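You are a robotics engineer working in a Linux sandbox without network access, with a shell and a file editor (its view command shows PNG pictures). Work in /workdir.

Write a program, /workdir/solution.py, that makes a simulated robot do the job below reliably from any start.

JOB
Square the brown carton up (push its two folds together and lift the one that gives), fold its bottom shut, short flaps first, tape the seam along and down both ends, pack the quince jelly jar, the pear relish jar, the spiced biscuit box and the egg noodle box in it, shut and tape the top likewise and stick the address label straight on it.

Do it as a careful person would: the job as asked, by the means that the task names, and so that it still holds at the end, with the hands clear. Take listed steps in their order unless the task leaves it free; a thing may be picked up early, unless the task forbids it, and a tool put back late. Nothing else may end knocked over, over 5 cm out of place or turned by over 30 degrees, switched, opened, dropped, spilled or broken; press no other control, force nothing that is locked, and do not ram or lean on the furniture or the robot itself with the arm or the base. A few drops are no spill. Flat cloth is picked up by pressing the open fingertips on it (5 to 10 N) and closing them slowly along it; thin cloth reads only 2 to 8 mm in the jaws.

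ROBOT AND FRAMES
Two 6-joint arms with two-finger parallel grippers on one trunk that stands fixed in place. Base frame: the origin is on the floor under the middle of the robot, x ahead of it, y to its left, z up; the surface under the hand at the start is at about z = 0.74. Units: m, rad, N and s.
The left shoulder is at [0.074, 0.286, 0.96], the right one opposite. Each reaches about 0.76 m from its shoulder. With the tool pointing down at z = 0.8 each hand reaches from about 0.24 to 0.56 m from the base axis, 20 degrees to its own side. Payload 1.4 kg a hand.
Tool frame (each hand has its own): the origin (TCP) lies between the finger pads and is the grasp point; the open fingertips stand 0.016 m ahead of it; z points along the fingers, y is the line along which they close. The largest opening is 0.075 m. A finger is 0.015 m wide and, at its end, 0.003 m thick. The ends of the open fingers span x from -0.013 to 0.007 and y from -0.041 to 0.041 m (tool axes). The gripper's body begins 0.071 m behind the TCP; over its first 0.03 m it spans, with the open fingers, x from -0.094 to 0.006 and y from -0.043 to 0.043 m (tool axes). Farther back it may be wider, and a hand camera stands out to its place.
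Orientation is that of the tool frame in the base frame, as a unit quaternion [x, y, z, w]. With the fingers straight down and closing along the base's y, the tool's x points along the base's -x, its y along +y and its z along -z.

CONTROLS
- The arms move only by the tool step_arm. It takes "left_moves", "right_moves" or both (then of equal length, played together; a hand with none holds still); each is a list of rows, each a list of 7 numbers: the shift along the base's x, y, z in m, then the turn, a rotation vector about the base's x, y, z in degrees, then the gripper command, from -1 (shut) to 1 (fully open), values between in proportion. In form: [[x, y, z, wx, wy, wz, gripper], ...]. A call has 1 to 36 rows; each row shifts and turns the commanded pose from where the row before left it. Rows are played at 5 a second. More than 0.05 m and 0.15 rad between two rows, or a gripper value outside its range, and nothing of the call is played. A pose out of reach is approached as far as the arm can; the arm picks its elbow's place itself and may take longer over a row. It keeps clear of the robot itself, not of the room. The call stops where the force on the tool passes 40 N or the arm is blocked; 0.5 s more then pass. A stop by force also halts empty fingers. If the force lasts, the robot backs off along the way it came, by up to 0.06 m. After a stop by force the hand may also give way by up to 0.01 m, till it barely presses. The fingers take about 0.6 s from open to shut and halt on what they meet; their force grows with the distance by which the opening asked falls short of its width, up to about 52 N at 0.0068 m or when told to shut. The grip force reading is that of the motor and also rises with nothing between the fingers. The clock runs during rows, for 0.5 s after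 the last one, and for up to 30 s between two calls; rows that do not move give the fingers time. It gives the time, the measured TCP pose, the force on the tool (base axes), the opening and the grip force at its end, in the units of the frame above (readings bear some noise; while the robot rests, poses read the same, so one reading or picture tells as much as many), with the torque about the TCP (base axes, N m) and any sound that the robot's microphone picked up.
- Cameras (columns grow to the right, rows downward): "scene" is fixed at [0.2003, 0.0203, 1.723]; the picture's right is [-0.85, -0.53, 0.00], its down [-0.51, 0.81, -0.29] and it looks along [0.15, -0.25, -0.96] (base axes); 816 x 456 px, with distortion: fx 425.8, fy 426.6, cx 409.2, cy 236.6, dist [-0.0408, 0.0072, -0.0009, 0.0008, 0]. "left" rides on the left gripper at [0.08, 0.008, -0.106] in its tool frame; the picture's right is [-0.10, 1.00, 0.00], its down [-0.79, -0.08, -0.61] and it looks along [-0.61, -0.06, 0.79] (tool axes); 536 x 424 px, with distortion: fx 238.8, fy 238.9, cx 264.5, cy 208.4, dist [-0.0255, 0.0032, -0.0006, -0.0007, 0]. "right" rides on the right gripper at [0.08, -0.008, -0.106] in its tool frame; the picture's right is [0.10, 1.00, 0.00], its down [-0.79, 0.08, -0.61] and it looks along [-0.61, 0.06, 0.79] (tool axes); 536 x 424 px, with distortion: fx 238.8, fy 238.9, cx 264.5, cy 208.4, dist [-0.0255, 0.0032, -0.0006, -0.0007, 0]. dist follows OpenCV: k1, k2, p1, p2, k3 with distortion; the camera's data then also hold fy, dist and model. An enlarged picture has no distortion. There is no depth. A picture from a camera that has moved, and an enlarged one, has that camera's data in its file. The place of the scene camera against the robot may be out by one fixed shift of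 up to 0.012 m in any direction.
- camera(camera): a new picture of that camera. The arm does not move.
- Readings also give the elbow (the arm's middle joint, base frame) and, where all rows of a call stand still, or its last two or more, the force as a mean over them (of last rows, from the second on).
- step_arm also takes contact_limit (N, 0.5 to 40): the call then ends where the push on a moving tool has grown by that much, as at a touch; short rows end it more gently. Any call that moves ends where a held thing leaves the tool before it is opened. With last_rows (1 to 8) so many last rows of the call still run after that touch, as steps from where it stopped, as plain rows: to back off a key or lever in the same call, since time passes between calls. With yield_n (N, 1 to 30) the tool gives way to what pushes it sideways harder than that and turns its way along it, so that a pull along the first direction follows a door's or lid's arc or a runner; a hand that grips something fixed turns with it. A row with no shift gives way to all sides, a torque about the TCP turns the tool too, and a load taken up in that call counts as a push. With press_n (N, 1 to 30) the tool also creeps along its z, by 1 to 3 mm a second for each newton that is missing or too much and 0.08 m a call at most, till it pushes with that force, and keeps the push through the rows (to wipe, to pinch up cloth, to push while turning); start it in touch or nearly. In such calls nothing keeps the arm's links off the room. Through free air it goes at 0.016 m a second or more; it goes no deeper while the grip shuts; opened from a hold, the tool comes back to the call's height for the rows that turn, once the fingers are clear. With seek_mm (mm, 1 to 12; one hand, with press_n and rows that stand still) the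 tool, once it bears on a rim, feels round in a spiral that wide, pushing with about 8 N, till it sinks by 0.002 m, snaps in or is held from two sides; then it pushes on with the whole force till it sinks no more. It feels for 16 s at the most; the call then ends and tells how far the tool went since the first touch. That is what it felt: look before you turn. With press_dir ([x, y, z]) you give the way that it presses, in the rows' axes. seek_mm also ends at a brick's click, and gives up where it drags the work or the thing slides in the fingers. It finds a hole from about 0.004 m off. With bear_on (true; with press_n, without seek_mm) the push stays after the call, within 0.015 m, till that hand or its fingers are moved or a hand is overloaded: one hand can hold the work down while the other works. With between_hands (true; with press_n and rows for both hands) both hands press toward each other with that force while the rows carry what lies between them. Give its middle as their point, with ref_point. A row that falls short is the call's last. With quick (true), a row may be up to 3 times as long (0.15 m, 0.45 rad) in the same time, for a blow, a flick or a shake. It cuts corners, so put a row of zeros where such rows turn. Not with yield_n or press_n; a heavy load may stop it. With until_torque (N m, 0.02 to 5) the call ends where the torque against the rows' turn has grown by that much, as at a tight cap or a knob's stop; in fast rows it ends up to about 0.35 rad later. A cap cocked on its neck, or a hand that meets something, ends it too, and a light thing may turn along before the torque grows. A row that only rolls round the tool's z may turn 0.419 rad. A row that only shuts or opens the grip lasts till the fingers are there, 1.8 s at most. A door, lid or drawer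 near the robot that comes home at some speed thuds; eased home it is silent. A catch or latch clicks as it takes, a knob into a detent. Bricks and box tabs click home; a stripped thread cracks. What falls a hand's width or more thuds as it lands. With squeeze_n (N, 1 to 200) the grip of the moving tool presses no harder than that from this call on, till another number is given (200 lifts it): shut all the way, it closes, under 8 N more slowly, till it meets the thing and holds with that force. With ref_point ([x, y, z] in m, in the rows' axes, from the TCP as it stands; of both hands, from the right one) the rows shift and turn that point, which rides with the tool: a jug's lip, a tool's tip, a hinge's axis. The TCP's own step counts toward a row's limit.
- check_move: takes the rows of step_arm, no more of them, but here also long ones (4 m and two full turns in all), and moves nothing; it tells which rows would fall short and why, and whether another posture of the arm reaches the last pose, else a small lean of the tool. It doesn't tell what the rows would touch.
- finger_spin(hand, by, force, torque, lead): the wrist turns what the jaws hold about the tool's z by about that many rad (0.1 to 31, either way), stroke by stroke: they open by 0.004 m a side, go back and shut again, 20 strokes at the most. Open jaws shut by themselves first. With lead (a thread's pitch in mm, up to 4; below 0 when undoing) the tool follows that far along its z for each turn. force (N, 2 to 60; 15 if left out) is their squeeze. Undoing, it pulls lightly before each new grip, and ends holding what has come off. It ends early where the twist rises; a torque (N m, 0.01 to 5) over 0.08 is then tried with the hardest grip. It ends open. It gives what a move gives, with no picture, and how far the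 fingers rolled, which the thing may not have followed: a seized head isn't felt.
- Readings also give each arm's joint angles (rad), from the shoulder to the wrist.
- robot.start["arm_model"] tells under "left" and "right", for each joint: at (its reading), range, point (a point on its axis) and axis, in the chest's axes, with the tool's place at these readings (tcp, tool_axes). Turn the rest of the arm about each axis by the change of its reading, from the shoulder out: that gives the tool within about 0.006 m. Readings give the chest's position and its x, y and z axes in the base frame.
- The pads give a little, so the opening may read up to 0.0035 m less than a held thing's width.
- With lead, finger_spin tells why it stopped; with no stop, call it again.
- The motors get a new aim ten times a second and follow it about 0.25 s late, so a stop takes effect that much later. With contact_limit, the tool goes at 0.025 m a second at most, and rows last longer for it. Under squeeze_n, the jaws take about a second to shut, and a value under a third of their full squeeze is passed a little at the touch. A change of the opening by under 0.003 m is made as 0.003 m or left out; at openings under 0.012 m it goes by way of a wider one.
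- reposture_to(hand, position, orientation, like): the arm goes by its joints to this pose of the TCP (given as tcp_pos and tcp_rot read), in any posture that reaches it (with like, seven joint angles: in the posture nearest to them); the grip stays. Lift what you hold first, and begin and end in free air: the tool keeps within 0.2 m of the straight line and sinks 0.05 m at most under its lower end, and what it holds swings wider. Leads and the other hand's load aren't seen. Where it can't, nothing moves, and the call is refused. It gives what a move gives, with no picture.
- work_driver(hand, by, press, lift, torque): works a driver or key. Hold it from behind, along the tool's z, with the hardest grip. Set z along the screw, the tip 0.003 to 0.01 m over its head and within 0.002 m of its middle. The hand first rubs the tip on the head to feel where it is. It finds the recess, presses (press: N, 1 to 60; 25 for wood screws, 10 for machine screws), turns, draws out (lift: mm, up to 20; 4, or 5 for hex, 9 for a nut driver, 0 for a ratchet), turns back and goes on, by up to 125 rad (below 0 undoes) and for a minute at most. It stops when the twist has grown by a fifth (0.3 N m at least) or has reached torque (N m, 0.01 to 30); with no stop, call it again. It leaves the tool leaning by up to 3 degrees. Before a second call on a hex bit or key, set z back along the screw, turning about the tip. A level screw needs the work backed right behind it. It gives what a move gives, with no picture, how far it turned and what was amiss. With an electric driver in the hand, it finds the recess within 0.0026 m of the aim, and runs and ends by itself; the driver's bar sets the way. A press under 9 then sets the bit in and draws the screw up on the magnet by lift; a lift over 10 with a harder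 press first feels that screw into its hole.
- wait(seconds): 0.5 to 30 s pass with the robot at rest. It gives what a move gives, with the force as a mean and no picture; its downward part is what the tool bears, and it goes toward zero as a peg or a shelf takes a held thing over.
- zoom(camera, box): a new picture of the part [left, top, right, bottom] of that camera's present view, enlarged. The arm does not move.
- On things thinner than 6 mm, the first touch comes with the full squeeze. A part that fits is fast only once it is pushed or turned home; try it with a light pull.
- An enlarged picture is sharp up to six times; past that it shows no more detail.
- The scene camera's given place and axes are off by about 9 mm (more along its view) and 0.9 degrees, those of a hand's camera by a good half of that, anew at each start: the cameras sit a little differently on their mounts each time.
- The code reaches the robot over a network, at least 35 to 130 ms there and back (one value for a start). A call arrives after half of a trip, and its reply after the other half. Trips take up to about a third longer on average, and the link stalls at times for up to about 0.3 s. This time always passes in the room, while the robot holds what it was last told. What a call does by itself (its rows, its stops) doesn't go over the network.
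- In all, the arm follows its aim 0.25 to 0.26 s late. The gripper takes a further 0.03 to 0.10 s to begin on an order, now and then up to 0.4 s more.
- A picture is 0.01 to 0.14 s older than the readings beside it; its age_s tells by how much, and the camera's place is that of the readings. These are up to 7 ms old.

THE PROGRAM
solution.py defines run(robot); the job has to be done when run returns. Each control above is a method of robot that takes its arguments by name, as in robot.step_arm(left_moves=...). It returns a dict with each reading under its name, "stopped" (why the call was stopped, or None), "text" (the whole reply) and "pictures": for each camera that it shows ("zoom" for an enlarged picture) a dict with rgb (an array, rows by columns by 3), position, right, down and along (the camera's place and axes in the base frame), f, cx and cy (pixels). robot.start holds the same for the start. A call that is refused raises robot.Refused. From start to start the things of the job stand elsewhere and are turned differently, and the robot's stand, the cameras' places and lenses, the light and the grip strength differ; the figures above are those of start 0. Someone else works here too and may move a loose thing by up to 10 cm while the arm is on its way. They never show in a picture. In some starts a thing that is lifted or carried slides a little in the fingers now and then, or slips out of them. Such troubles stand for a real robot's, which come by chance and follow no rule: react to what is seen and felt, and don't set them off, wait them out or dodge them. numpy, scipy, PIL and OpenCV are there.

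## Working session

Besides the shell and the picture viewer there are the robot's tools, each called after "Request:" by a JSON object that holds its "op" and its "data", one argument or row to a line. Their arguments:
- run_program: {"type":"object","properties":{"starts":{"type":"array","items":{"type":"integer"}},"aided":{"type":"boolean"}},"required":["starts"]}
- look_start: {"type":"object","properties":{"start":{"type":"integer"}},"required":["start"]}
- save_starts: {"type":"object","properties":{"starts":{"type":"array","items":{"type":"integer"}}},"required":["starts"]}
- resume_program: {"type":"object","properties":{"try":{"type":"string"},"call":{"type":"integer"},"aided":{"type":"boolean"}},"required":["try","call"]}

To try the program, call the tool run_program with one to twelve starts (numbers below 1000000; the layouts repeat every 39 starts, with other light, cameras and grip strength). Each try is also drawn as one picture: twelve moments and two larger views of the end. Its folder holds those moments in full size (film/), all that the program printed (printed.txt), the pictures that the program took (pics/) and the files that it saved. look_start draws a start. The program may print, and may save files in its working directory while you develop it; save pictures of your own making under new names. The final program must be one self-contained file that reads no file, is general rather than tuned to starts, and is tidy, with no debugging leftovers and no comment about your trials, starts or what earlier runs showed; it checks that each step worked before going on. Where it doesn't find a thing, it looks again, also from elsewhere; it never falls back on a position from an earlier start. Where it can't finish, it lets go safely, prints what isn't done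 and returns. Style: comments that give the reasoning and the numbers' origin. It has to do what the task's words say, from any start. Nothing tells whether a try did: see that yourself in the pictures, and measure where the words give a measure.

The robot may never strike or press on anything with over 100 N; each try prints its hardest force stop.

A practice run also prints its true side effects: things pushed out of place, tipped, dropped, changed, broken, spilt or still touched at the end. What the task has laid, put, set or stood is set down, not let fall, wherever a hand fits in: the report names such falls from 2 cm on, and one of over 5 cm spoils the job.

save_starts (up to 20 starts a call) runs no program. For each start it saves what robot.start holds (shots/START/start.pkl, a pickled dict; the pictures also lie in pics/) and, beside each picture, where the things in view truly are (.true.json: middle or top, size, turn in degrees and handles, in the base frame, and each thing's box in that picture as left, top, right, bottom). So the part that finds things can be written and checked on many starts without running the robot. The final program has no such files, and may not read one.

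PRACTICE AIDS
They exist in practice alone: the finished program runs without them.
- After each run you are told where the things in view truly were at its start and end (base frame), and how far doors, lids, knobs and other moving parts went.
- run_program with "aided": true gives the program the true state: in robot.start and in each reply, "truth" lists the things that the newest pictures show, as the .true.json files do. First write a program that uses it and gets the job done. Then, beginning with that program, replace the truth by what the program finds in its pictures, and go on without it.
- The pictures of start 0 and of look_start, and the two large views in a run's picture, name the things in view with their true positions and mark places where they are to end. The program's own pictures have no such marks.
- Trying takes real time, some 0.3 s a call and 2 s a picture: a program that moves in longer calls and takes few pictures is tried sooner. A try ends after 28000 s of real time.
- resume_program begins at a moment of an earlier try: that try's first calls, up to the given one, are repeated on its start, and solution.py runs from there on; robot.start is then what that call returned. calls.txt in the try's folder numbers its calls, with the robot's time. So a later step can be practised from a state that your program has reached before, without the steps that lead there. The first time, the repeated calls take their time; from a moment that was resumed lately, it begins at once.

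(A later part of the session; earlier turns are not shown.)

```bash
cd /workdir; cat src/a_math.py src/b_rig.py
```

```text
import copy
import functools
import math

import cv2
import numpy as np
from scipy.optimize import least_squares
from scipy.spatial.transform import Rotation

X, Y, Z = np.eye(3)
TABLE = 0.74
BOARD = TABLE + 0.008  # top of the two wooden boards


class Trouble(Exception):
    """A step cannot be done; the text says which."""


# ---------------------------------------------------------------- geometry

def vec(*values):
    return np.array(values, float)


def norm(v):
    return float(np.linalg.norm(v))


def unit(v):
    return np.asarray(v, float) / np.linalg.norm(v)


def cross(a, b):
    return np.array([a[1] * b[2] - a[2] * b[1], a[2] * b[0] - a[0] * b[2], a[0] * b[1] - a[1] * b[0]])


def turn(rotvec):
    return cv2.Rodrigues(np.asarray(rotvec, float))[0]


def rot(axis, degrees):
    return turn(unit(axis) * math.radians(degrees))


def rotvec(R):
    return Rotation.from_matrix(R).as_rotvec()


def cos(degrees):
    return math.cos(math.radians(degrees))


def sin(degrees):
    return math.sin(math.radians(degrees))


def heading(v):
    return math.degrees(math.atan2(v[1], v[0]))


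def wrap(degrees, period=360):
    return (degrees + period / 2) % period - period / 2


def axes(z, x=None, y=None):
    """Right-handed axes with this z, and x or y as near as can be to the given one."""
    z = unit(z)
    if x is None:
        x = cross(y, z)
    x = unit(x - z * np.dot(x, z))
    return np.column_stack([x, cross(z, x), z])


class Pose:
    """A frame: origin p and axes R. pose @ pose chains frames, pose @ points places points."""

    def __init__(self, p=(0, 0, 0), R=np.eye(3)):
        self.p, self.R = np.array(p, float), np.array(R, float)

    def __matmul__(self, other):
        if isinstance(other, Pose):
            return Pose(self.p + self.R @ other.p, self.R @ other.R)
        return self.p + np.asarray(other, float) @ self.R.T

    def __add__(self, shift):
        return Pose(self.p + shift, self.R)

    def __sub__(self, shift):
        return Pose(self.p - shift, self.R)

    def inv(self):
        return Pose(-self.p @ self.R, self.R.T)

    def toward(self, other, share):
        return Pose(self.p + share * (other.p - self.p), turn(share * rotvec(other.R @ self.R.T)) @ self.R)

    def turned(self, R, about):
        return Pose(about + R @ (self.p - about), R @ self.R)


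# ---------------------------------------------------------------- arm model
# Lengths and joint ranges are those of robot.start["arm_model"], whose third joint is fixed
# and left out here. side is +1 for the right arm and -1 for the left, its mirror image.

RANGE = np.array([[-2.583, 3.019], [-1.536, 2.059], [0.035, 3.054],
                  [-1.536, 1.536], [0.035, 3.107], [-2.059, 2.059]])
UPPER_ARM, FOREARM, WRIST = vec(0, 0, 0.264), vec(-0.06, 0, 0.245), vec(0, 0, 0.074)
HAND = vec(0.044, 0, 0.1664)  # from the fifth joint to the TCP, tool axes
TIP = vec(-0.003, 0, 0.016)  # middle of the fingers' ends, tool axes


def chain(side, q):
    """A point on each joint's axis, the axes, and the tool's pose."""
    R = turn(side * q[0] * Z)
    at = vec(0.06, -0.3 * side, 0.96)
    points, spins = [at], [side * Z]
    at = at + 0.02 * R[:, 0]
    for angle, link in zip(q[1:4], (UPPER_ARM, FOREARM, WRIST)):
        points.append(at)
        spins.append(R[:, 1])
        R = R @ turn(angle * Y)
        at = at + R @ link
    spins.append(side * R[:, 0])
    R = R @ turn(side * (q[4] - math.pi / 2) * X)
    spins.append(side * R[:, 2])
    R = R @ turn(side * q[5] * Z)
    return np.array(points + [at, at]), np.array(spins), Pose(at + R @ HAND, R)


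def forward(side, q):
    return chain(side, q)[2]


def inverse(side, pose):
    """The joint angles of a tool pose (elbow up), or None beyond the arm's length."""
    w = pose.p - pose.R @ HAND - vec(0.06, -0.3 * side, 0.96)
    azimuth = math.atan2(w[1], w[0])
    R = turn(-azimuth * Z) @ pose.R
    pitch = math.atan2(R[0, 2], R[2, 2])
    out = math.hypot(w[0], w[1]) - 0.02 - WRIST[2] * math.sin(pitch)
    up = w[2] - WRIST[2] * math.cos(pitch)
    a, b = UPPER_ARM[2], math.hypot(FOREARM[0], FOREARM[2])
    bend = (out * out + up * up - a * a - b * b) / (2 * a * b)
    if abs(bend) > 1:
        return None
    bend = math.acos(bend)
    q2 = math.atan2(out, up) - math.atan2(b * math.sin(bend), a + b * math.cos(bend))
    q3 = bend + math.atan2(-FOREARM[0], FOREARM[2])
    level = vec(math.cos(pitch), 0, -math.sin(pitch))
    return vec(side * azimuth, q2, q3, wrap(pitch - q2 - q3, 2 * math.pi),
               math.acos(min(1, max(-1, side * R[1, 2]))),
               side * math.atan2(cross(level, R[:, 0]) @ R[:, 2], level @ R[:, 0]))


def joint_torques(side, q, loads):
    """Torques at the joints of forces given as (point in tool axes, force in base axes)."""
    points, spins, tool = chain(side, q)
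    torques = np.zeros(6)
    for at, force in loads:
        torques += (spins * np.cross(tool @ at - points, force)).sum(1)
    return torques


def own_weight(side, q):
    """Torques of the arm's weight, from rough link masses (kg) at the links' middles."""
    points, spins, tool = chain(side, q)
    middles = [*(points[1:4] + points[2:5]) / 2, points[4], tool @ vec(-0.035, 0, -0.09)]
    torques = np.zeros(6)
    for last, (mass, at) in enumerate(zip((1.4, 1.0, 0.46, 0.35, 0.65), middles), 2):
        torques[:last] += (spins * np.cross(at - points, -9.81 * mass * Z)).sum(1)[:last]
    return torques


# ---------------------------------------------------------------- driving the arms
# Each joint is a spring between its aim and its reading, with dry friction. These figures
# follow from how far the readings trail the aims under known loads. Leading the aim by
# torque / stiffness makes a hand rest where it is wanted and push with a chosen force.

STIFFNESS = vec(80, 80, 80, 10, 10, 10)  # N m / rad
FRICTION = vec(0.35, 0.75, 0.55, 0.06, 0.065, 0.047)  # N m
FLEX = np.radians([0.05, 0.05, 0.08, 0.45, 0.45, 0.45])  # rad / N m, beyond what the motors read
PLAY = math.radians(0.26)  # slack of the first joint; weight takes up that of the others
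WIDEST = 0.075


class Arm:
    """One arm. Poses and joint angles are true ones unless their name says read or aim."""

    def __init__(self, name):
        self.name, self.side = name, 1 if name == "right" else -1
        self.offset = np.zeros(6)  # true minus read joint angles, found by calibrate()
        self.mount = None  # the hand camera in tool axes
        self.carry(None)
        self.lead, self.trim, self.slack = np.zeros(6), np.zeros(6), 0.0
        self.aim = self.goal = self.grip = None

    def carry(self, thing, hold=None):
        """Note what the hand holds, and that thing's frame in tool axes."""
        self.load, self.hold = thing, hold
        self.carried = [(hold @ thing.middle, -thing.weight * Z)] if thing else []
        self.held = placed(hold, thing.balls) if thing else np.zeros((0, 4))

    def take_reading(self, reply):
        self.read = np.delete(np.array(reply[self.name + "_joint angles"], float), 2)
        self.read_pose = Pose(reply[self.name + "_tcp_pos"],
                              Rotation.from_quat(reply[self.name + "_tcp_rot"]).as_matrix())
        self.width = reply[self.name + "_gripper_width"]

    def sag(self, q):
        weight = own_weight(self.side, q) + joint_torques(self.side, q, self.carried)
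        return FLEX * weight + vec(self.slack, 0, 0, 0, 0, 0)

    @property
    def q(self):
        return self.read + self.offset + self.sag(self.read) - FLEX * self.strain()

    @property
    def pose(self):
        return forward(self.side, self.q)

    @property
    def tip(self):
        return self.pose @ TIP

    @property
    def target(self):
        return forward(self.side, self.goal)

    def forget_aim(self):
        """After a stop the robot aims at where it stands."""
        self.aim = self.read_pose
        self.lead, self.trim, self.push = np.zeros(6), np.zeros(6), np.zeros(6)
        self.goal, self.force = self.q, None

    def check_aim(self):
        """A stop leaves the robot's aim only roughly known. In free air it follows from the readings."""
        strain = self.strain() - self.push
        if np.abs(strain / FRICTION).max() > 3.5:
            log('   RESYNC', self.name, (strain / FRICTION).round(1), where())
            self.aim = forward(self.side, self.read + self.lead - joint_torques(self.side, self.read, self.carried) / STIFFNESS)
            self.trim, self.push = np.zeros(6), np.zeros(6)
            self.goal = self.q

    def room(self, q):
        """How far (rad) the nearest joint is from its end."""
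        if q is None:
            return -9.0
        return min((q - self.offset - RANGE[:, 0]).min(), (RANGE[:, 1] - q + self.offset).min())

    def solve(self, pose):
        q = inverse(self.side, pose)
        if self.room(q) < -0.03:
            raise Trouble(f"the {self.name} hand cannot reach {np.round(pose.p, 2)}")
        return q

    def line(self, *poses, step=0.025, rows=1):
        """Joint angles, one set a row, along straight lines through the poses."""
        path, start = [], self.target
        for end in poses:
            count = math.ceil(max(rows, norm(end.p - start.p) / step, norm(rotvec(end.R @ start.R.T)) / (4 * step)))
            path += [self.solve(start.toward(end, k / count)) for k in range(1, count + 1)]
            start = end
        return path

    def aim_for(self, q, push):
        """The aim that brings the joints to q while they exert the torques push."""
        moved = q - self.goal
        self.lead = np.clip(self.lead + 8 * moved, -FRICTION / STIFFNESS, FRICTION / STIFFNESS)
        self.slack = float(np.clip(self.slack - moved[0], -PLAY, PLAY))
        self.trim *= np.exp(-np.abs(moved) / 0.15)  # what held in one posture fades in the next
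        self.goal, self.push = q, push
        torques = push - joint_torques(self.side, q, self.carried)
        aim = q - self.offset - self.sag(q) + torques / STIFFNESS + FLEX * push + self.lead + self.trim
        aim = np.clip(aim, RANGE[:, 0] + 0.004, RANGE[:, 1] - 0.004)
        aim[2] = max(aim[2], 0.27)  # short of the stretched elbow, where two postures meet
        return forward(self.side, aim)

    def correct(self):
        """A joint that fell short gets more of a lead; one that overshot is led back."""
        error = self.goal - self.q
        error[np.abs(error) < 0.0006] = 0
        self.trim = np.clip(self.trim + error * (error * self.lead > 0), -0.04, 0.04)
        self.lead = np.where(error == 0, self.lead, np.sign(error) * FRICTION / STIFFNESS)

    def strain(self):
        """Torques that the joints exert on what the hand touches, from how far they trail."""
        aimed = inverse(self.side, self.aim)
        trail = np.zeros(6) if aimed is None else aimed - self.read - self.lead - self.trim
        return trail * STIFFNESS + joint_torques(self.side, self.read, self.carried)

    def felt(self, at=TIP):
        """The force that the hand exerts at a point given in tool axes."""
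        points, spins, tool = chain(self.side, self.q)
        levers = np.cross(spins, tool @ at - points)
        return np.linalg.lstsq(levers / FRICTION[:, None], self.strain() / FRICTION, rcond=None)[0]


class Rig:
    """The robot: plays paths of true joint angles and takes pictures with true camera poses."""

    def __init__(self, robot):
        self.robot = robot
        self.left, self.right = self.arms = Arm("left"), Arm("right")
        for arm in self.arms:
            arm.take_reading(robot.start)
            arm.forget_aim()
            arm.grip = WIDEST
            arm.mount = arm.read_pose.inv() @ View(robot.start["pictures"][arm.name]).pose
        self.lenses = {name: View(robot.start["pictures"][name]) for name in ("scene", "left", "right")}
        self.scene_error = Pose()
        self.heard = ""  # the sounds of the last path

    def play(self, paths, forces=None, grips=None, **options):
        """Play {arm: path} together; False if the robot stopped on the way.

        forces maps an arm to the (point in tool axes, force) that it exerts at the path's end,
        or to a list of these, one a row. grips maps an arm to its opening (m) at the end."""
        count = max(map(len, paths.values()))
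        tracks = {}
        for arm, path in paths.items():
            force, push0, grip0 = (forces or {}).get(arm), arm.push, arm.grip
            arm.grip = (grips or {}).get(arm, grip0)
            tracks[arm] = [(arm.aim, grip0)]
            for k in range(count):
                q, share = path[min(k, len(path) - 1)], (k + 1) / count
                if isinstance(force, list):
                    push = joint_torques(arm.side, q, [force[min(k, len(force) - 1)]])
                else:
                    push = (1 - share) * push0 + share * joint_torques(arm.side, q, [force] if force else [])
                tracks[arm].append((arm.aim_for(q, push), grip0 + share * (arm.grip - grip0)))
            arm.aim, arm.force = tracks[arm][-1][0], force[-1] if isinstance(force, list) else force
        rows, self.heard = {arm: [] for arm in paths}, ""
        for k in range(count):
            steps = {arm: (t[k + 1][0].p - t[k][0].p, rotvec(t[k + 1][0].R @ t[k][0].R.T))
                     for arm, t in tracks.items()}
            # A row may be 0.05 m and 0.15 rad long at the most.
            parts = max(1 + int(max(norm(shift) / 0.048, norm(spin) / 0.145)) for shift, spin in steps.values())
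            for arm, (shift, spin) in steps.items():
                grip = min(1.0, max(-1.0, 2 * tracks[arm][k + 1][1] / WIDEST - 1))
                rows[arm] += [[*(shift / parts).tolist(), *np.degrees(spin / parts).tolist(), float(grip)]] * parts
        for first in range(0, len(next(iter(rows.values()))), 36):
            moves = {arm.name + "_moves": r[first:first + 36] for arm, r in rows.items()}
            reply = self.robot.step_arm(**moves, **options)
            self.heard += str(reply.get("heard") or "")
            for arm in self.arms:
                arm.take_reading(reply)
            if reply["stopped"] or "out of reach" in reply["text"]:
                for arm in self.arms if reply["stopped"] else paths:
                    arm.forget_aim()
                return False
        return True

    def move(self, arm, *poses, force=None, grip=None, step=0.025, rows=1, **options):
        """Straight lines of one hand; force is exerted at the fingertips."""
        return self.play({arm: arm.line(*poses, step=step, rows=rows)},
                         None if force is None else {arm: (TIP, force)},
                         None if grip is None else {arm: grip}, **options)

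    def settle(self, *arms, within=0.0012):
        """Work off what friction or a springy load has left between the goal and the hand."""
        for _ in range(3):
            off = [arm for arm in arms if norm(arm.pose.p - arm.target.p) > within]
            if not off:
                return
            for arm in off:
                arm.correct()
            self.play({arm: [arm.goal] * 2 for arm in off}, {arm: arm.force for arm in off})

    def aimed(self, view, arm):
        """The view with its camera's true pose and with the arms that may hide things in it."""
        view.pose = arm.pose @ arm.mount if arm else self.scene_error @ view.pose
        view.postures = [(each, each.q - each.offset, each.width) for each in self.arms]
        return view

    def preview(self, arm=None):
        """A camera as it stands now, to tell what a picture would take in."""
        return self.aimed(copy.copy(self.lenses[arm.name if arm else "scene"]), arm)

    def look(self, arm=None, box=None):
        """A picture by a hand's camera or, with no arm, the scene's; enlarged if box is given."""
        name = arm.name if arm else "scene"
        if box is None:
            reply = self.robot.camera(camera=name)
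        else:
            reply, name = self.robot.zoom(camera=name, box=[int(round(b)) for b in box]), "zoom"
        return self.aimed(View(reply["pictures"][name], arm), arm)


def joint_line(side, start, end, step=0.035):
    """Joint angles, one set a row, on the straight way in joint space; eased at both ends."""
    probes = [forward(side, start + (end - start) * k / 8) for k in range(9)]
    length = sum(max(norm(a.p - b.p), norm(rotvec(a.R @ b.R.T)) / 3.6) for a, b in zip(probes, probes[1:]))
    count = math.ceil(length / step) + 2
    speeds = np.minimum(1, np.minimum(np.arange(count) + 1, count - np.arange(count)) / 2.5)
    return [start + (end - start) * share for share in np.cumsum(speeds) / speeds.sum()]


# ---------------------------------------------------------------- pictures

class View:
    """A picture with its camera's pose (x right, y down, z along) and lens."""

    def __init__(self, picture, arm=None):
        self.rgb, self.arm = np.ascontiguousarray(picture["rgb"]), arm
        U, _, W = np.linalg.svd(np.column_stack([picture["right"], picture["down"], picture["along"]]))
        self.pose = Pose(picture["position"], U @ W)
        self.f = picture["f"]
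        self.K = np.array([[self.f, 0, picture["cx"]], [0, picture.get("fy", self.f), picture["cy"]], [0, 0, 1]])
        self.dist = np.array(picture.get("dist", np.zeros(5)), float)
        self.size = self.rgb.shape[1::-1]
        self.postures = []
        if arm:
            self.q = arm.q - arm.offset

    def blockers(self):
        """Balls round the arms, grown to close the gaps between them."""
        balls = np.vstack([part for arm, q, width in self.postures for part in arm_balls(arm, q + arm.offset, width)])
        balls[:, 3] += 0.006
        return balls[np.linalg.norm(balls[:, :3] - self.pose.p, axis=1) > balls[:, 3] + 0.012]

    def project(self, points):
        """Pixels of base-frame points; far outside the picture for points that it cannot show."""
        c = (np.asarray(points, float) - self.pose.p) @ self.pose.R
        x, y = c[..., 0] / np.maximum(c[..., 2], 1e-3), c[..., 1] / np.maximum(c[..., 2], 1e-3)
        k1, k2, p1, p2, k3 = self.dist
        r2 = np.minimum(x * x + y * y, 3.0)  # the lens model holds within the field of view only
        radial = 1 + r2 * (k1 + r2 * (k2 + r2 * k3))
        xc, yc = np.clip(x, -2, 2), np.clip(y, -2, 2)
        u = x * radial + 2 * p1 * xc * yc + p2 * (r2 + 2 * xc * xc)
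        v = y * radial + 2 * p2 * xc * yc + p1 * (r2 + 2 * yc * yc)
        return np.stack([self.K[0, 0] * u + self.K[0, 2], self.K[1, 1] * v + self.K[1, 2]], -1)

    def sight(self, pixels):
        """Lines of sight through pixels in the camera's axes, with z = 1."""
        flat = cv2.undistortPoints(np.asarray(pixels, float).reshape(-1, 1, 2), self.K, self.dist).reshape(-1, 2)
        return np.column_stack([flat, np.ones(len(flat))])

    def on_level(self, pixels, z):
        rays = self.sight(pixels) @ self.pose.R.T
        return self.pose.p + rays * ((z - self.pose.p[2]) / rays[:, 2])[:, None]
```

```bash
cd /workdir; cat src/c_calib.py src/d_space.py
```

```text
# ---------------------------------------------------------------- calibration
# The joints' zeros are out by a few degrees, which puts a hand some 2 cm off. Pictures of the
# table from a few postures of each arm pin them down, and the three cameras' mounts as well.

# Outline of the open gripper in its own camera's picture, with a margin.
OWN_GRIPPER = np.array([[200, 155], [45, 285], [40, 350], [100, 424], [450, 424], [495, 335], [455, 265],
                        [340, 150], [305, 175], [305, 295], [225, 295], [235, 175]])


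def features(view):
    """Lines of sight, RootSIFT descriptors and colours of a picture's features."""
    grey = cv2.cvtColor(view.rgb, cv2.COLOR_RGB2GRAY)
    grey = (255 * (grey / 255) ** 0.7).astype(np.uint8)  # lifts the faint pattern of the table
    mask = np.full(grey.shape, 255, np.uint8)
    if view.arm:
        cv2.fillPoly(mask, [OWN_GRIPPER], 0)
    sift = cv2.SIFT_create(2500, contrastThreshold=0.01, enable_precise_upscale=True)
    keys, words = sift.detectAndCompute(grey, mask)
    pixels = np.array([k.pt for k in keys])
    column, row = pixels.astype(int).T
    return view.sight(pixels), np.sqrt(words / words.sum(1, keepdims=True)), cv2.blur(view.rgb, (5, 5))[row, column]


def pair_up(words_a, words_b):
    """Indices of features that are each other's clearly best match."""
    alike = words_a @ words_b.T
    best = alike.argmax(1)
    second, first = np.sqrt(np.maximum(2 - 2 * np.partition(alike, -2, axis=1)[:, -2:], 0)).T
    good = (first < 0.8 * second) & (alike.argmax(0)[best] == np.arange(len(best)))
    return np.nonzero(good)[0], best[good]


class Survey:
    """Bundle adjustment of the views.

    Unknowns: for each arm 6 joint offsets and the shift and turn of its camera (12 each), the
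    shift and turn of the scene camera (6), and 6 small joint errors for each view."""

    def __init__(self, views):
        self.views = views
        self.given = [view.pose for view in views]
        self.x = np.zeros(30 + 6 * len(views))
        # Spreads: from the stated errors of joints and mounts, and the joints' play.
        arm = [0.04] * 6 + [0.003] * 3 + [0.005] * 3
        self.spread = np.array(arm * 2 + [0.008] * 3 + [0.012] * 3 + [0.002] * 6 * len(views))
        self.sights, words, self.colours = zip(*map(features, views))
        pairs = [(i, j, *pair_up(words[i], words[j])) for i in range(len(views)) for j in range(i)]
        self.matches = np.array([(i, a, j, b) for i, j, As, Bs in pairs if len(As) >= 10 for a, b in zip(As, Bs)])

    def cameras(self, x):
        """Camera places, axes, and the derivatives of their shifts and turns by x."""
        places, frames, slopes = [], [], np.zeros((len(self.views), 6, len(x)))
        for k, view in enumerate(self.views):
            if view.arm:
                at, own = 6 + 6 * view.arm.side, 30 + 6 * k
                points, spins, tool = chain(view.arm.side, view.q + x[at:at + 6] + x[own:own + 6])
                pose = tool @ self.shifted(view.arm.mount, x[at + 6:at + 12])
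                joints = np.hstack([np.cross(spins, pose.p - points), spins]).T
                slopes[k, :, at:at + 6] = slopes[k, :, own:own + 6] = joints
                slopes[k, :, at + 6:at + 12] = np.kron(np.eye(2), tool.R)
            else:
                pose = self.shifted(self.given[k], x[24:30])
                slopes[k, :, 24:30] = np.eye(6)
            places.append(pose.p)
            frames.append(pose.R)
        return np.array(places), np.array(frames), slopes

    @staticmethod
    def shifted(pose, by):
        return Pose(pose.p + by[:3], turn(by[3:]) @ pose.R)

    def rough(self):
        """Fit the joint offsets so that matched lines of sight meet; keep the matches that do."""
        i, a, j, b = self.matches.T
        sight_a, sight_b = (np.array([unit(self.sights[v][k]) for v, k in zip(vs, ks)]) for vs, ks in ((i, a), (j, b)))
        free = np.r_[0:6, 12:18]

        def misses(offsets):
            self.x[free] = offsets
            places, frames, _ = self.cameras(self.x)
            ray_a, ray_b = np.einsum("nij,nj->ni", frames[i], sight_a), np.einsum("nij,nj->ni", frames[j], sight_b)
            base = places[j] - places[i]
            side_a, side_b = np.cross(base, ray_a), np.cross(base, ray_b)
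            return 240 * (side_a * ray_b).sum(1) / np.sqrt((side_a ** 2 + side_b ** 2).sum(1) + 1e-9)

        offsets = np.zeros(12)
        for pixels in (15, 6, 3):
            offsets = least_squares(lambda o: np.r_[misses(o), o / 0.03], offsets, loss="cauchy", f_scale=pixels).x
        self.matches = self.matches[np.abs(misses(offsets)) < 7]

    def tracks(self):
        """Groups of (view, feature) that show one and the same point."""
        group = {}
        for i, a, j, b in self.matches.tolist():
            one, other = group.setdefault((i, a), [(i, a)]), group.setdefault((j, b), [(j, b)])
            if not {v for v, _ in one} & {v for v, _ in other}:
                one += other
                group.update((seen, one) for seen in other)
        return [t for t in {id(t): t for t in group.values()}.values() if len(t) >= 3]

    def adjust(self):
        """Gauss-Newton on the pixel errors; returns how many features fit in each view."""
        tracks = self.tracks()
        view, point = np.array([(v, n) for n, t in enumerate(tracks) for v, _ in t]).T
        sight = np.array([self.sights[v][k] for t in tracks for v, k in t])
        focal = np.array([v.f for v in self.views])[view]
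        # Points on the green table, or on the tan boards and flat carton, have a known height.
        red, green, _ = np.array([np.mean([self.colours[v][k] for v, k in t], 0) for t in tracks]).T
        level = np.where(red > 1.15 * green, BOARD + 0.0015, TABLE)
        level_spread = np.where(red > 1.15 * green, 0.003, 0.002)

        def summed(values):
            total = np.zeros((len(tracks),) + values.shape[1:])
            np.add.at(total, point, values)
            return total

        places, frames, _ = self.cameras(self.x)
        rays = np.einsum("nij,nj->ni", frames[view], sight / np.linalg.norm(sight, axis=1)[:, None])
        across = np.eye(3) - rays[:, :, None] * rays[:, None, :]
        P = np.linalg.solve(summed(across) + 1e-9 * np.eye(3), summed(across @ places[view][:, :, None]))[..., 0]
        for pixels in (8, 8, 5, 5, 3, 3, 2, 2, 1.5, 1, 1, 1, 0.7, 0.7, 0.7, 0.7):
            places, frames, slopes = self.cameras(self.x)
            away = P[point] - places[view]
            c = np.einsum("nji,nj->ni", frames[view], away)
            error = (c[:, :2] / c[:, 2:] - sight[:, :2]) * focal[:, None]
            size = np.linalg.norm(error, axis=1)
            weight = (c[:, 2] > 0.05) / (1 + (size / pixels) ** 2) / 0.4 ** 2  # features are good to 0.4 px
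            lens = np.concatenate([np.broadcast_to(np.eye(2), (len(c), 2, 2)), -(c[:, :2] / c[:, 2:])[..., None]], 2)
            by_point = lens @ frames[view].transpose(0, 2, 1) * (focal / c[:, 2])[:, None, None]
            by_camera = np.concatenate([-by_point, np.cross(by_point, away[:, None])], 2)
            H_point = summed(np.einsum("n,nai,naj->nij", weight, by_point, by_point)) + 10 * np.eye(3)
            g_point = summed(np.einsum("n,nai,na->ni", weight, by_point, error))
            if pixels <= 1:
                height = P[:, 2] - level
                flat = (np.abs(height) < 0.012) & (P[:, 0] > 0.22) & (P[:, 0] < 0.9) & (np.abs(P[:, 1]) < 0.8)
                pull = flat / (level_spread ** 2 + height ** 2)
                H_point[:, 2, 2] += pull
                g_point[:, 2] += pull * height
            by_x = np.einsum("nai,nij->naj", by_camera, slopes[view]) * np.sqrt(weight)[:, None, None]
            mixed = summed(np.einsum("nai,naj->nij", by_point * np.sqrt(weight)[:, None, None], by_x))
            solved = np.linalg.solve(H_point, mixed)
            by_x = by_x.reshape(-1, len(self.x))
            H = by_x.T @ by_x - np.tensordot(mixed, solved, ((0, 1), (0, 1))) + np.diag(self.spread ** -2)
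            g = (by_x.T @ (error * np.sqrt(weight)[:, None]).ravel() - np.einsum("tij,ti->j", solved, g_point)
                 + self.x / self.spread ** 2)
            step = -np.linalg.solve(H, g)
            P -= np.linalg.solve(H_point, g_point[..., None])[..., 0] + solved @ step
            self.x += step
        return np.bincount(view[size < 1], minlength=len(self.views))

    def apply(self, rig):
        places, frames, _ = self.cameras(self.x)
        for view, given, place, frame in zip(self.views, self.given, places, frames):
            view.pose = Pose(place, frame)
            if not view.arm:
                rig.scene_error = view.pose @ given.inv()
        for arm in rig.arms:
            at = 6 + 6 * arm.side
            arm.offset, arm.mount = self.x[at:at + 6].copy(), self.shifted(arm.mount, self.x[at + 6:at + 12])
            arm.goal = arm.goal + arm.offset


# Postures (degrees) for the survey, the same for both arms: every joint takes a wide range of
# angles, the table stays in view, and the hand keeps 0.09 m above the tallest thing on it.
SURVEY = np.radians([[-25, -20, 120, 60, 60, -80], [30, 35, 75, 80, 115, -65], [55, 25, 105, 75, 135, -100],
                     [60, 0, 135, 10, 135, -55], [55, 45, 50, 80, 120, 35], [30, 15, 90, 80, 110, 90],
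                     [-10, 5, 130, 15, 35, 85], [-35, 25, 105, 80, 50, 70]])
PARKED = np.radians([-55, -10, 100, 75, 90, 0])  # out to the side, clear of the work and of the scene camera


def calibrate(rig):
    """Find the joint offsets and camera mounts; returns the views with their true poses."""
    rig.play({arm: joint_line(arm.side, arm.goal, PARKED) for arm in rig.arms})
    views = [rig.look()]
    for arm in rig.arms:
        for q in SURVEY:
            rig.play({arm: joint_line(arm.side, arm.goal, q, step=0.04) + [q]})
            views.append(rig.look(arm))
        rig.play({arm: joint_line(arm.side, arm.goal, PARKED)})
    survey = Survey(views)
    survey.rough()
    if np.median(survey.adjust()) < 8:
        raise Trouble("the pictures of the table do not match up")
    survey.apply(rig)
    return views


# ---------------------------------------------------------------- keeping clear
# The arms are covered with balls (rows of x, y, z, radius) and the room with boxes.

class Box:
    """A block, as an obstacle and as a part of what the cameras look for; paint is its colour."""

    def __init__(self, pose, size, paint=None):
        self.pose, self.half, self.paint = pose, np.asarray(size, float) / 2, paint

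    def beyond(self, points):
        return np.abs(points) - self.half

    def gaps(self, balls):
        beyond = self.beyond((balls[:, :3] - self.pose.p) @ self.pose.R)
        return np.linalg.norm(np.maximum(beyond, 0), axis=1) + np.minimum(beyond.max(1), 0) - balls[:, 3]

    def corners(self):
        return self.pose @ (self.half * [[x, y, z] for x in (-1, 1) for y in (-1, 1) for z in (-1, 1)])

    def balls(self):
        """Balls that about fill it."""
        radius = max(0.012, self.half.min())
        spans = np.maximum(self.half - radius, 0)
        grid = np.stack(np.meshgrid(*(np.linspace(-s, s, 1 + math.ceil(s / radius) * 2) for s in spans)), -1).reshape(-1, 3)
        grid = grid[self.beyond(grid)[:, 0] < 1e-4 - min(radius, self.half[0])]
        return np.column_stack([self.pose @ grid, np.full(len(grid), radius)])

    def edges(self, eye, spacing):
        """Points on the edges, as shares of the half sizes, and the edges' directions."""
        points, along = [], []
        for k in range(3):
            count = int(2 * self.half[k] / spacing)
            for a, b in ((1, 1), (1, -1), (-1, 1), (-1, -1)):
                points += [np.roll([(2 * i + 1) / count - 1, a, b], k) for i in range(count)]
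                along += [self.pose.R[:, k]] * count
        return np.array(points), np.array(along)

    def spans(self, eye, rays):
        """Where rays enter and leave each pair of faces, and the normals where they enter."""
        sign = np.copysign(1, rays)
        normals = -sign[:, :, None] * np.eye(3)
        return (-sign * self.half - eye) / (rays + 1e-12), (sign * self.half - eye) / (rays + 1e-12), normals

    def cast(self, eye, rays):
        """How far unit rays go till they meet it (9 m if they do not), and its normal there."""
        enter, leave, normals = self.spans(self.pose.inv() @ eye, rays @ self.pose.R)
        depth = enter.max(1)
        return (np.where((depth < leave.min(1)) & (depth > 0), depth, 9),
                normals[np.arange(len(rays)), enter.argmax(1)] @ self.pose.R.T)


class Can(Box):
    """A cylinder about its z axis."""

    def __init__(self, pose, radius, height, paint=None):
        super().__init__(pose, (2 * radius, 2 * radius, height), paint)

    def beyond(self, points):
        return np.column_stack([np.hypot(points[:, 0], points[:, 1]), np.abs(points[:, 2])]) - self.half[1:]

    def edges(self, eye, spacing):
        eye = self.pose.inv() @ eye
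        graze = math.acos(min(1, self.half[0] / math.hypot(eye[0], eye[1])))
        count = int(2 * self.half[2] / spacing)
        rims = [(a, z, 0) for z in (-1, 1) for a in np.arange(0, 2 * math.pi, spacing / self.half[0])]
        sides = [(math.atan2(eye[1], eye[0]) + a, (2 * i + 1) / count - 1, 1)
                 for a in (-graze, graze) for i in range(count)]
        angle, z, upright = np.array(rims + sides).T
        along = np.column_stack([-np.sin(angle) * (1 - upright), np.cos(angle) * (1 - upright), upright])
        return np.column_stack([np.cos(angle), np.sin(angle), z]), along @ self.pose.R.T

    def spans(self, eye, rays):
        enter, leave, normals = super().spans(eye, rays)
        flat = (rays[:, :2] ** 2).sum(1) + 1e-12
        middle = -rays[:, :2] @ eye[:2] / flat
        square = middle ** 2 - (eye[:2] @ eye[:2] - self.half[0] ** 2) / flat
        half = np.copysign(np.sqrt(np.abs(square)), square)
        enter[:, :2], leave[:, :2] = (middle - half)[:, None], (middle + half)[:, None]
        normals[:, 0] = (eye + enter[:, :1] * rays) * (1, 1, 0) / self.half[0]
        return enter, leave, normals


TABLE_TOP = Box(Pose((0.7, 0, TABLE - 0.05)), (1.05, 3, 0.1))
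CHEST = Box(Pose((0, 0, 0.85)), (0.33, 0.8, 0.14))  # with the margin that check_move shows round it


def string_of(start, end, radius, count):
    return np.column_stack([np.linspace(start, end, count), np.full(count, radius)])


def placed(pose, balls):
    return np.column_stack([pose @ balls[:, :3], balls[:, 3]])


# A finger is a flat triangle, straight along x = 0.006: its z, how far it spans toward -x, and
# half its thickness. The inner face is at y = 0.
FINGER = np.vstack([string_of((0.006 - half, half, z), (half - span, half, z), half, 2 + int(span / 0.018))
                    for z, span, half in ((0.0145, 0.008, 0.0015), (0.007, 0.014, 0.002), (0, 0.02, 0.0025),
                                          (-0.01, 0.029, 0.004), (-0.02, 0.038, 0.005), (-0.03, 0.049, 0.007),
                                          (-0.042, 0.062, 0.009), (-0.063, 0.096, 0.0125))])
PALM = np.vstack([string_of((-0.082, y, -0.085), (-0.008, y, -0.085), 0.016, 5) for y in (-0.03, 0, 0.03)]
                 + [string_of((-0.044, 0, -0.11), (-0.044, 0, -0.14), 0.032, 2), [[-0.083, 0, -0.103, 0.017]],
                    string_of((0, 0, -0.125), (0.06, 0, -0.125), 0.011, 4), [[0.085, 0, -0.12, 0.021]]])


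def hand_balls(width):
    finger = FINGER + (0, width / 2, 0, 0)
    return np.vstack([finger, finger * (1, -1, 1, 1), PALM])


def arm_balls(arm, q, width=None):
    """Balls round the hand, what it holds, the wrist and the forearm; and round the upper arm."""
    points, spins, tool = chain(arm.side, q)
    hand = placed(tool, np.vstack([hand_balls(arm.grip if width is None else width), arm.held]))
    wrist = string_of(points[4] - 0.03 * spins[4], points[4] + 0.03 * spins[4], 0.036, 3)
    return (np.vstack([hand, wrist, string_of(points[3], points[2], 0.05, 6)]),
            string_of(points[1], points[2], 0.05, 6))


def ball_gap(these, those):
    return (np.linalg.norm(these[:, None, :3] - those[:, :3], axis=2) - these[:, 3:] - those[:, 3]).min()


def clearance(arm, q, boxes, others=None, width=None, touched=()):
    """The least gap between the arm and the boxes, its own upper arm and the balls others.

    The fingertips may meet the boxes touched; from there on the gap has to open like a cone."""
    balls, upper = arm_balls(arm, q, width)
    gaps = [box.gaps(balls).min() for box in boxes] + [ball_gap(balls[:-6], upper) + 0.02]
    if others is not None:
        near = others[np.linalg.norm(others[:, :3] - balls[0, :3], axis=1) < 0.6]
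        gaps += [ball_gap(balls, near) - 0.01] if len(near) else []
    behind = np.ones(len(balls))
    behind[:2 * len(FINGER)] = np.tile(TIP[2] - FINGER[:, 2], 2)
    gaps += [(box.gaps(balls) * np.maximum(1, 0.07 / behind))[behind > 0.02].min() for box in touched]
    return min(gaps)


def find_way(arm, start, end, boxes, others, margin=0.03):
    """Joint-space corners of a free way from start to end (RRT-Connect, then shortened).

    It keeps the margin off everything, less only as it nears an end that is itself closer."""
    reach = vec(0.45, 0.4, 0.35, 0.22, 0.18, 0.1 + 0.15 * bool(len(arm.held)))  # m of travel per rad
    ends = [(q, clearance(arm, q, boxes, others) - 0.003) for q in (start, end)]

    def free(q):
        wanted = min([margin] + [gap + 5 * margin * norm((q - at) * reach) for at, gap in ends])
        return clearance(arm, q, boxes, others) >= wanted

    def open_between(a, b):
        count = 1 + int(norm((b - a) * reach) / 0.015)
        return all(free(a + (b - a) * k / count) for k in sorted(range(1, count + 1), key=lambda k: -(k & -k)))

    if open_between(start, end):
        return [start, end]
    chance = np.random.default_rng(0)
    trees = [[[start]], [[end]]]
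    for attempt in range(500):
        mine, theirs = trees[attempt % 2], trees[1 - attempt % 2]
        aim = start + (end - start) * chance.random() + chance.normal(size=6) * chance.uniform(0.03, 0.2) / reach
        aim = np.clip(aim, RANGE[:, 0] + arm.offset + (0, 0, 0.4, 0, 0, 0), RANGE[:, 1] + arm.offset)
        branch = min(mine, key=lambda b: norm((b[-1] - aim) * reach))
        new = branch[-1] + (aim - branch[-1]) * min(1, 0.12 / norm((aim - branch[-1]) * reach))
        if not open_between(branch[-1], new):
            continue
        mine.append(branch + [new])
        meeting = min(theirs, key=lambda b: norm((b[-1] - new) * reach))
        if open_between(new, meeting[-1]):
            way = (mine[-1] + meeting[::-1])[::-1 if attempt % 2 else 1]
            short = [0]
            while short[-1] < len(way) - 1:
                short.append(next((k for k in range(len(way) - 1, short[-1] + 1, -1)
                                   if open_between(way[short[-1]], way[k])), short[-1] + 1))
            return [way[k] for k in short]
    if margin > 0.005:
        return find_way(arm, start, end, boxes, others, margin / 2.5)
    raise Trouble(f"the {arm.name} arm finds no free way")
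```

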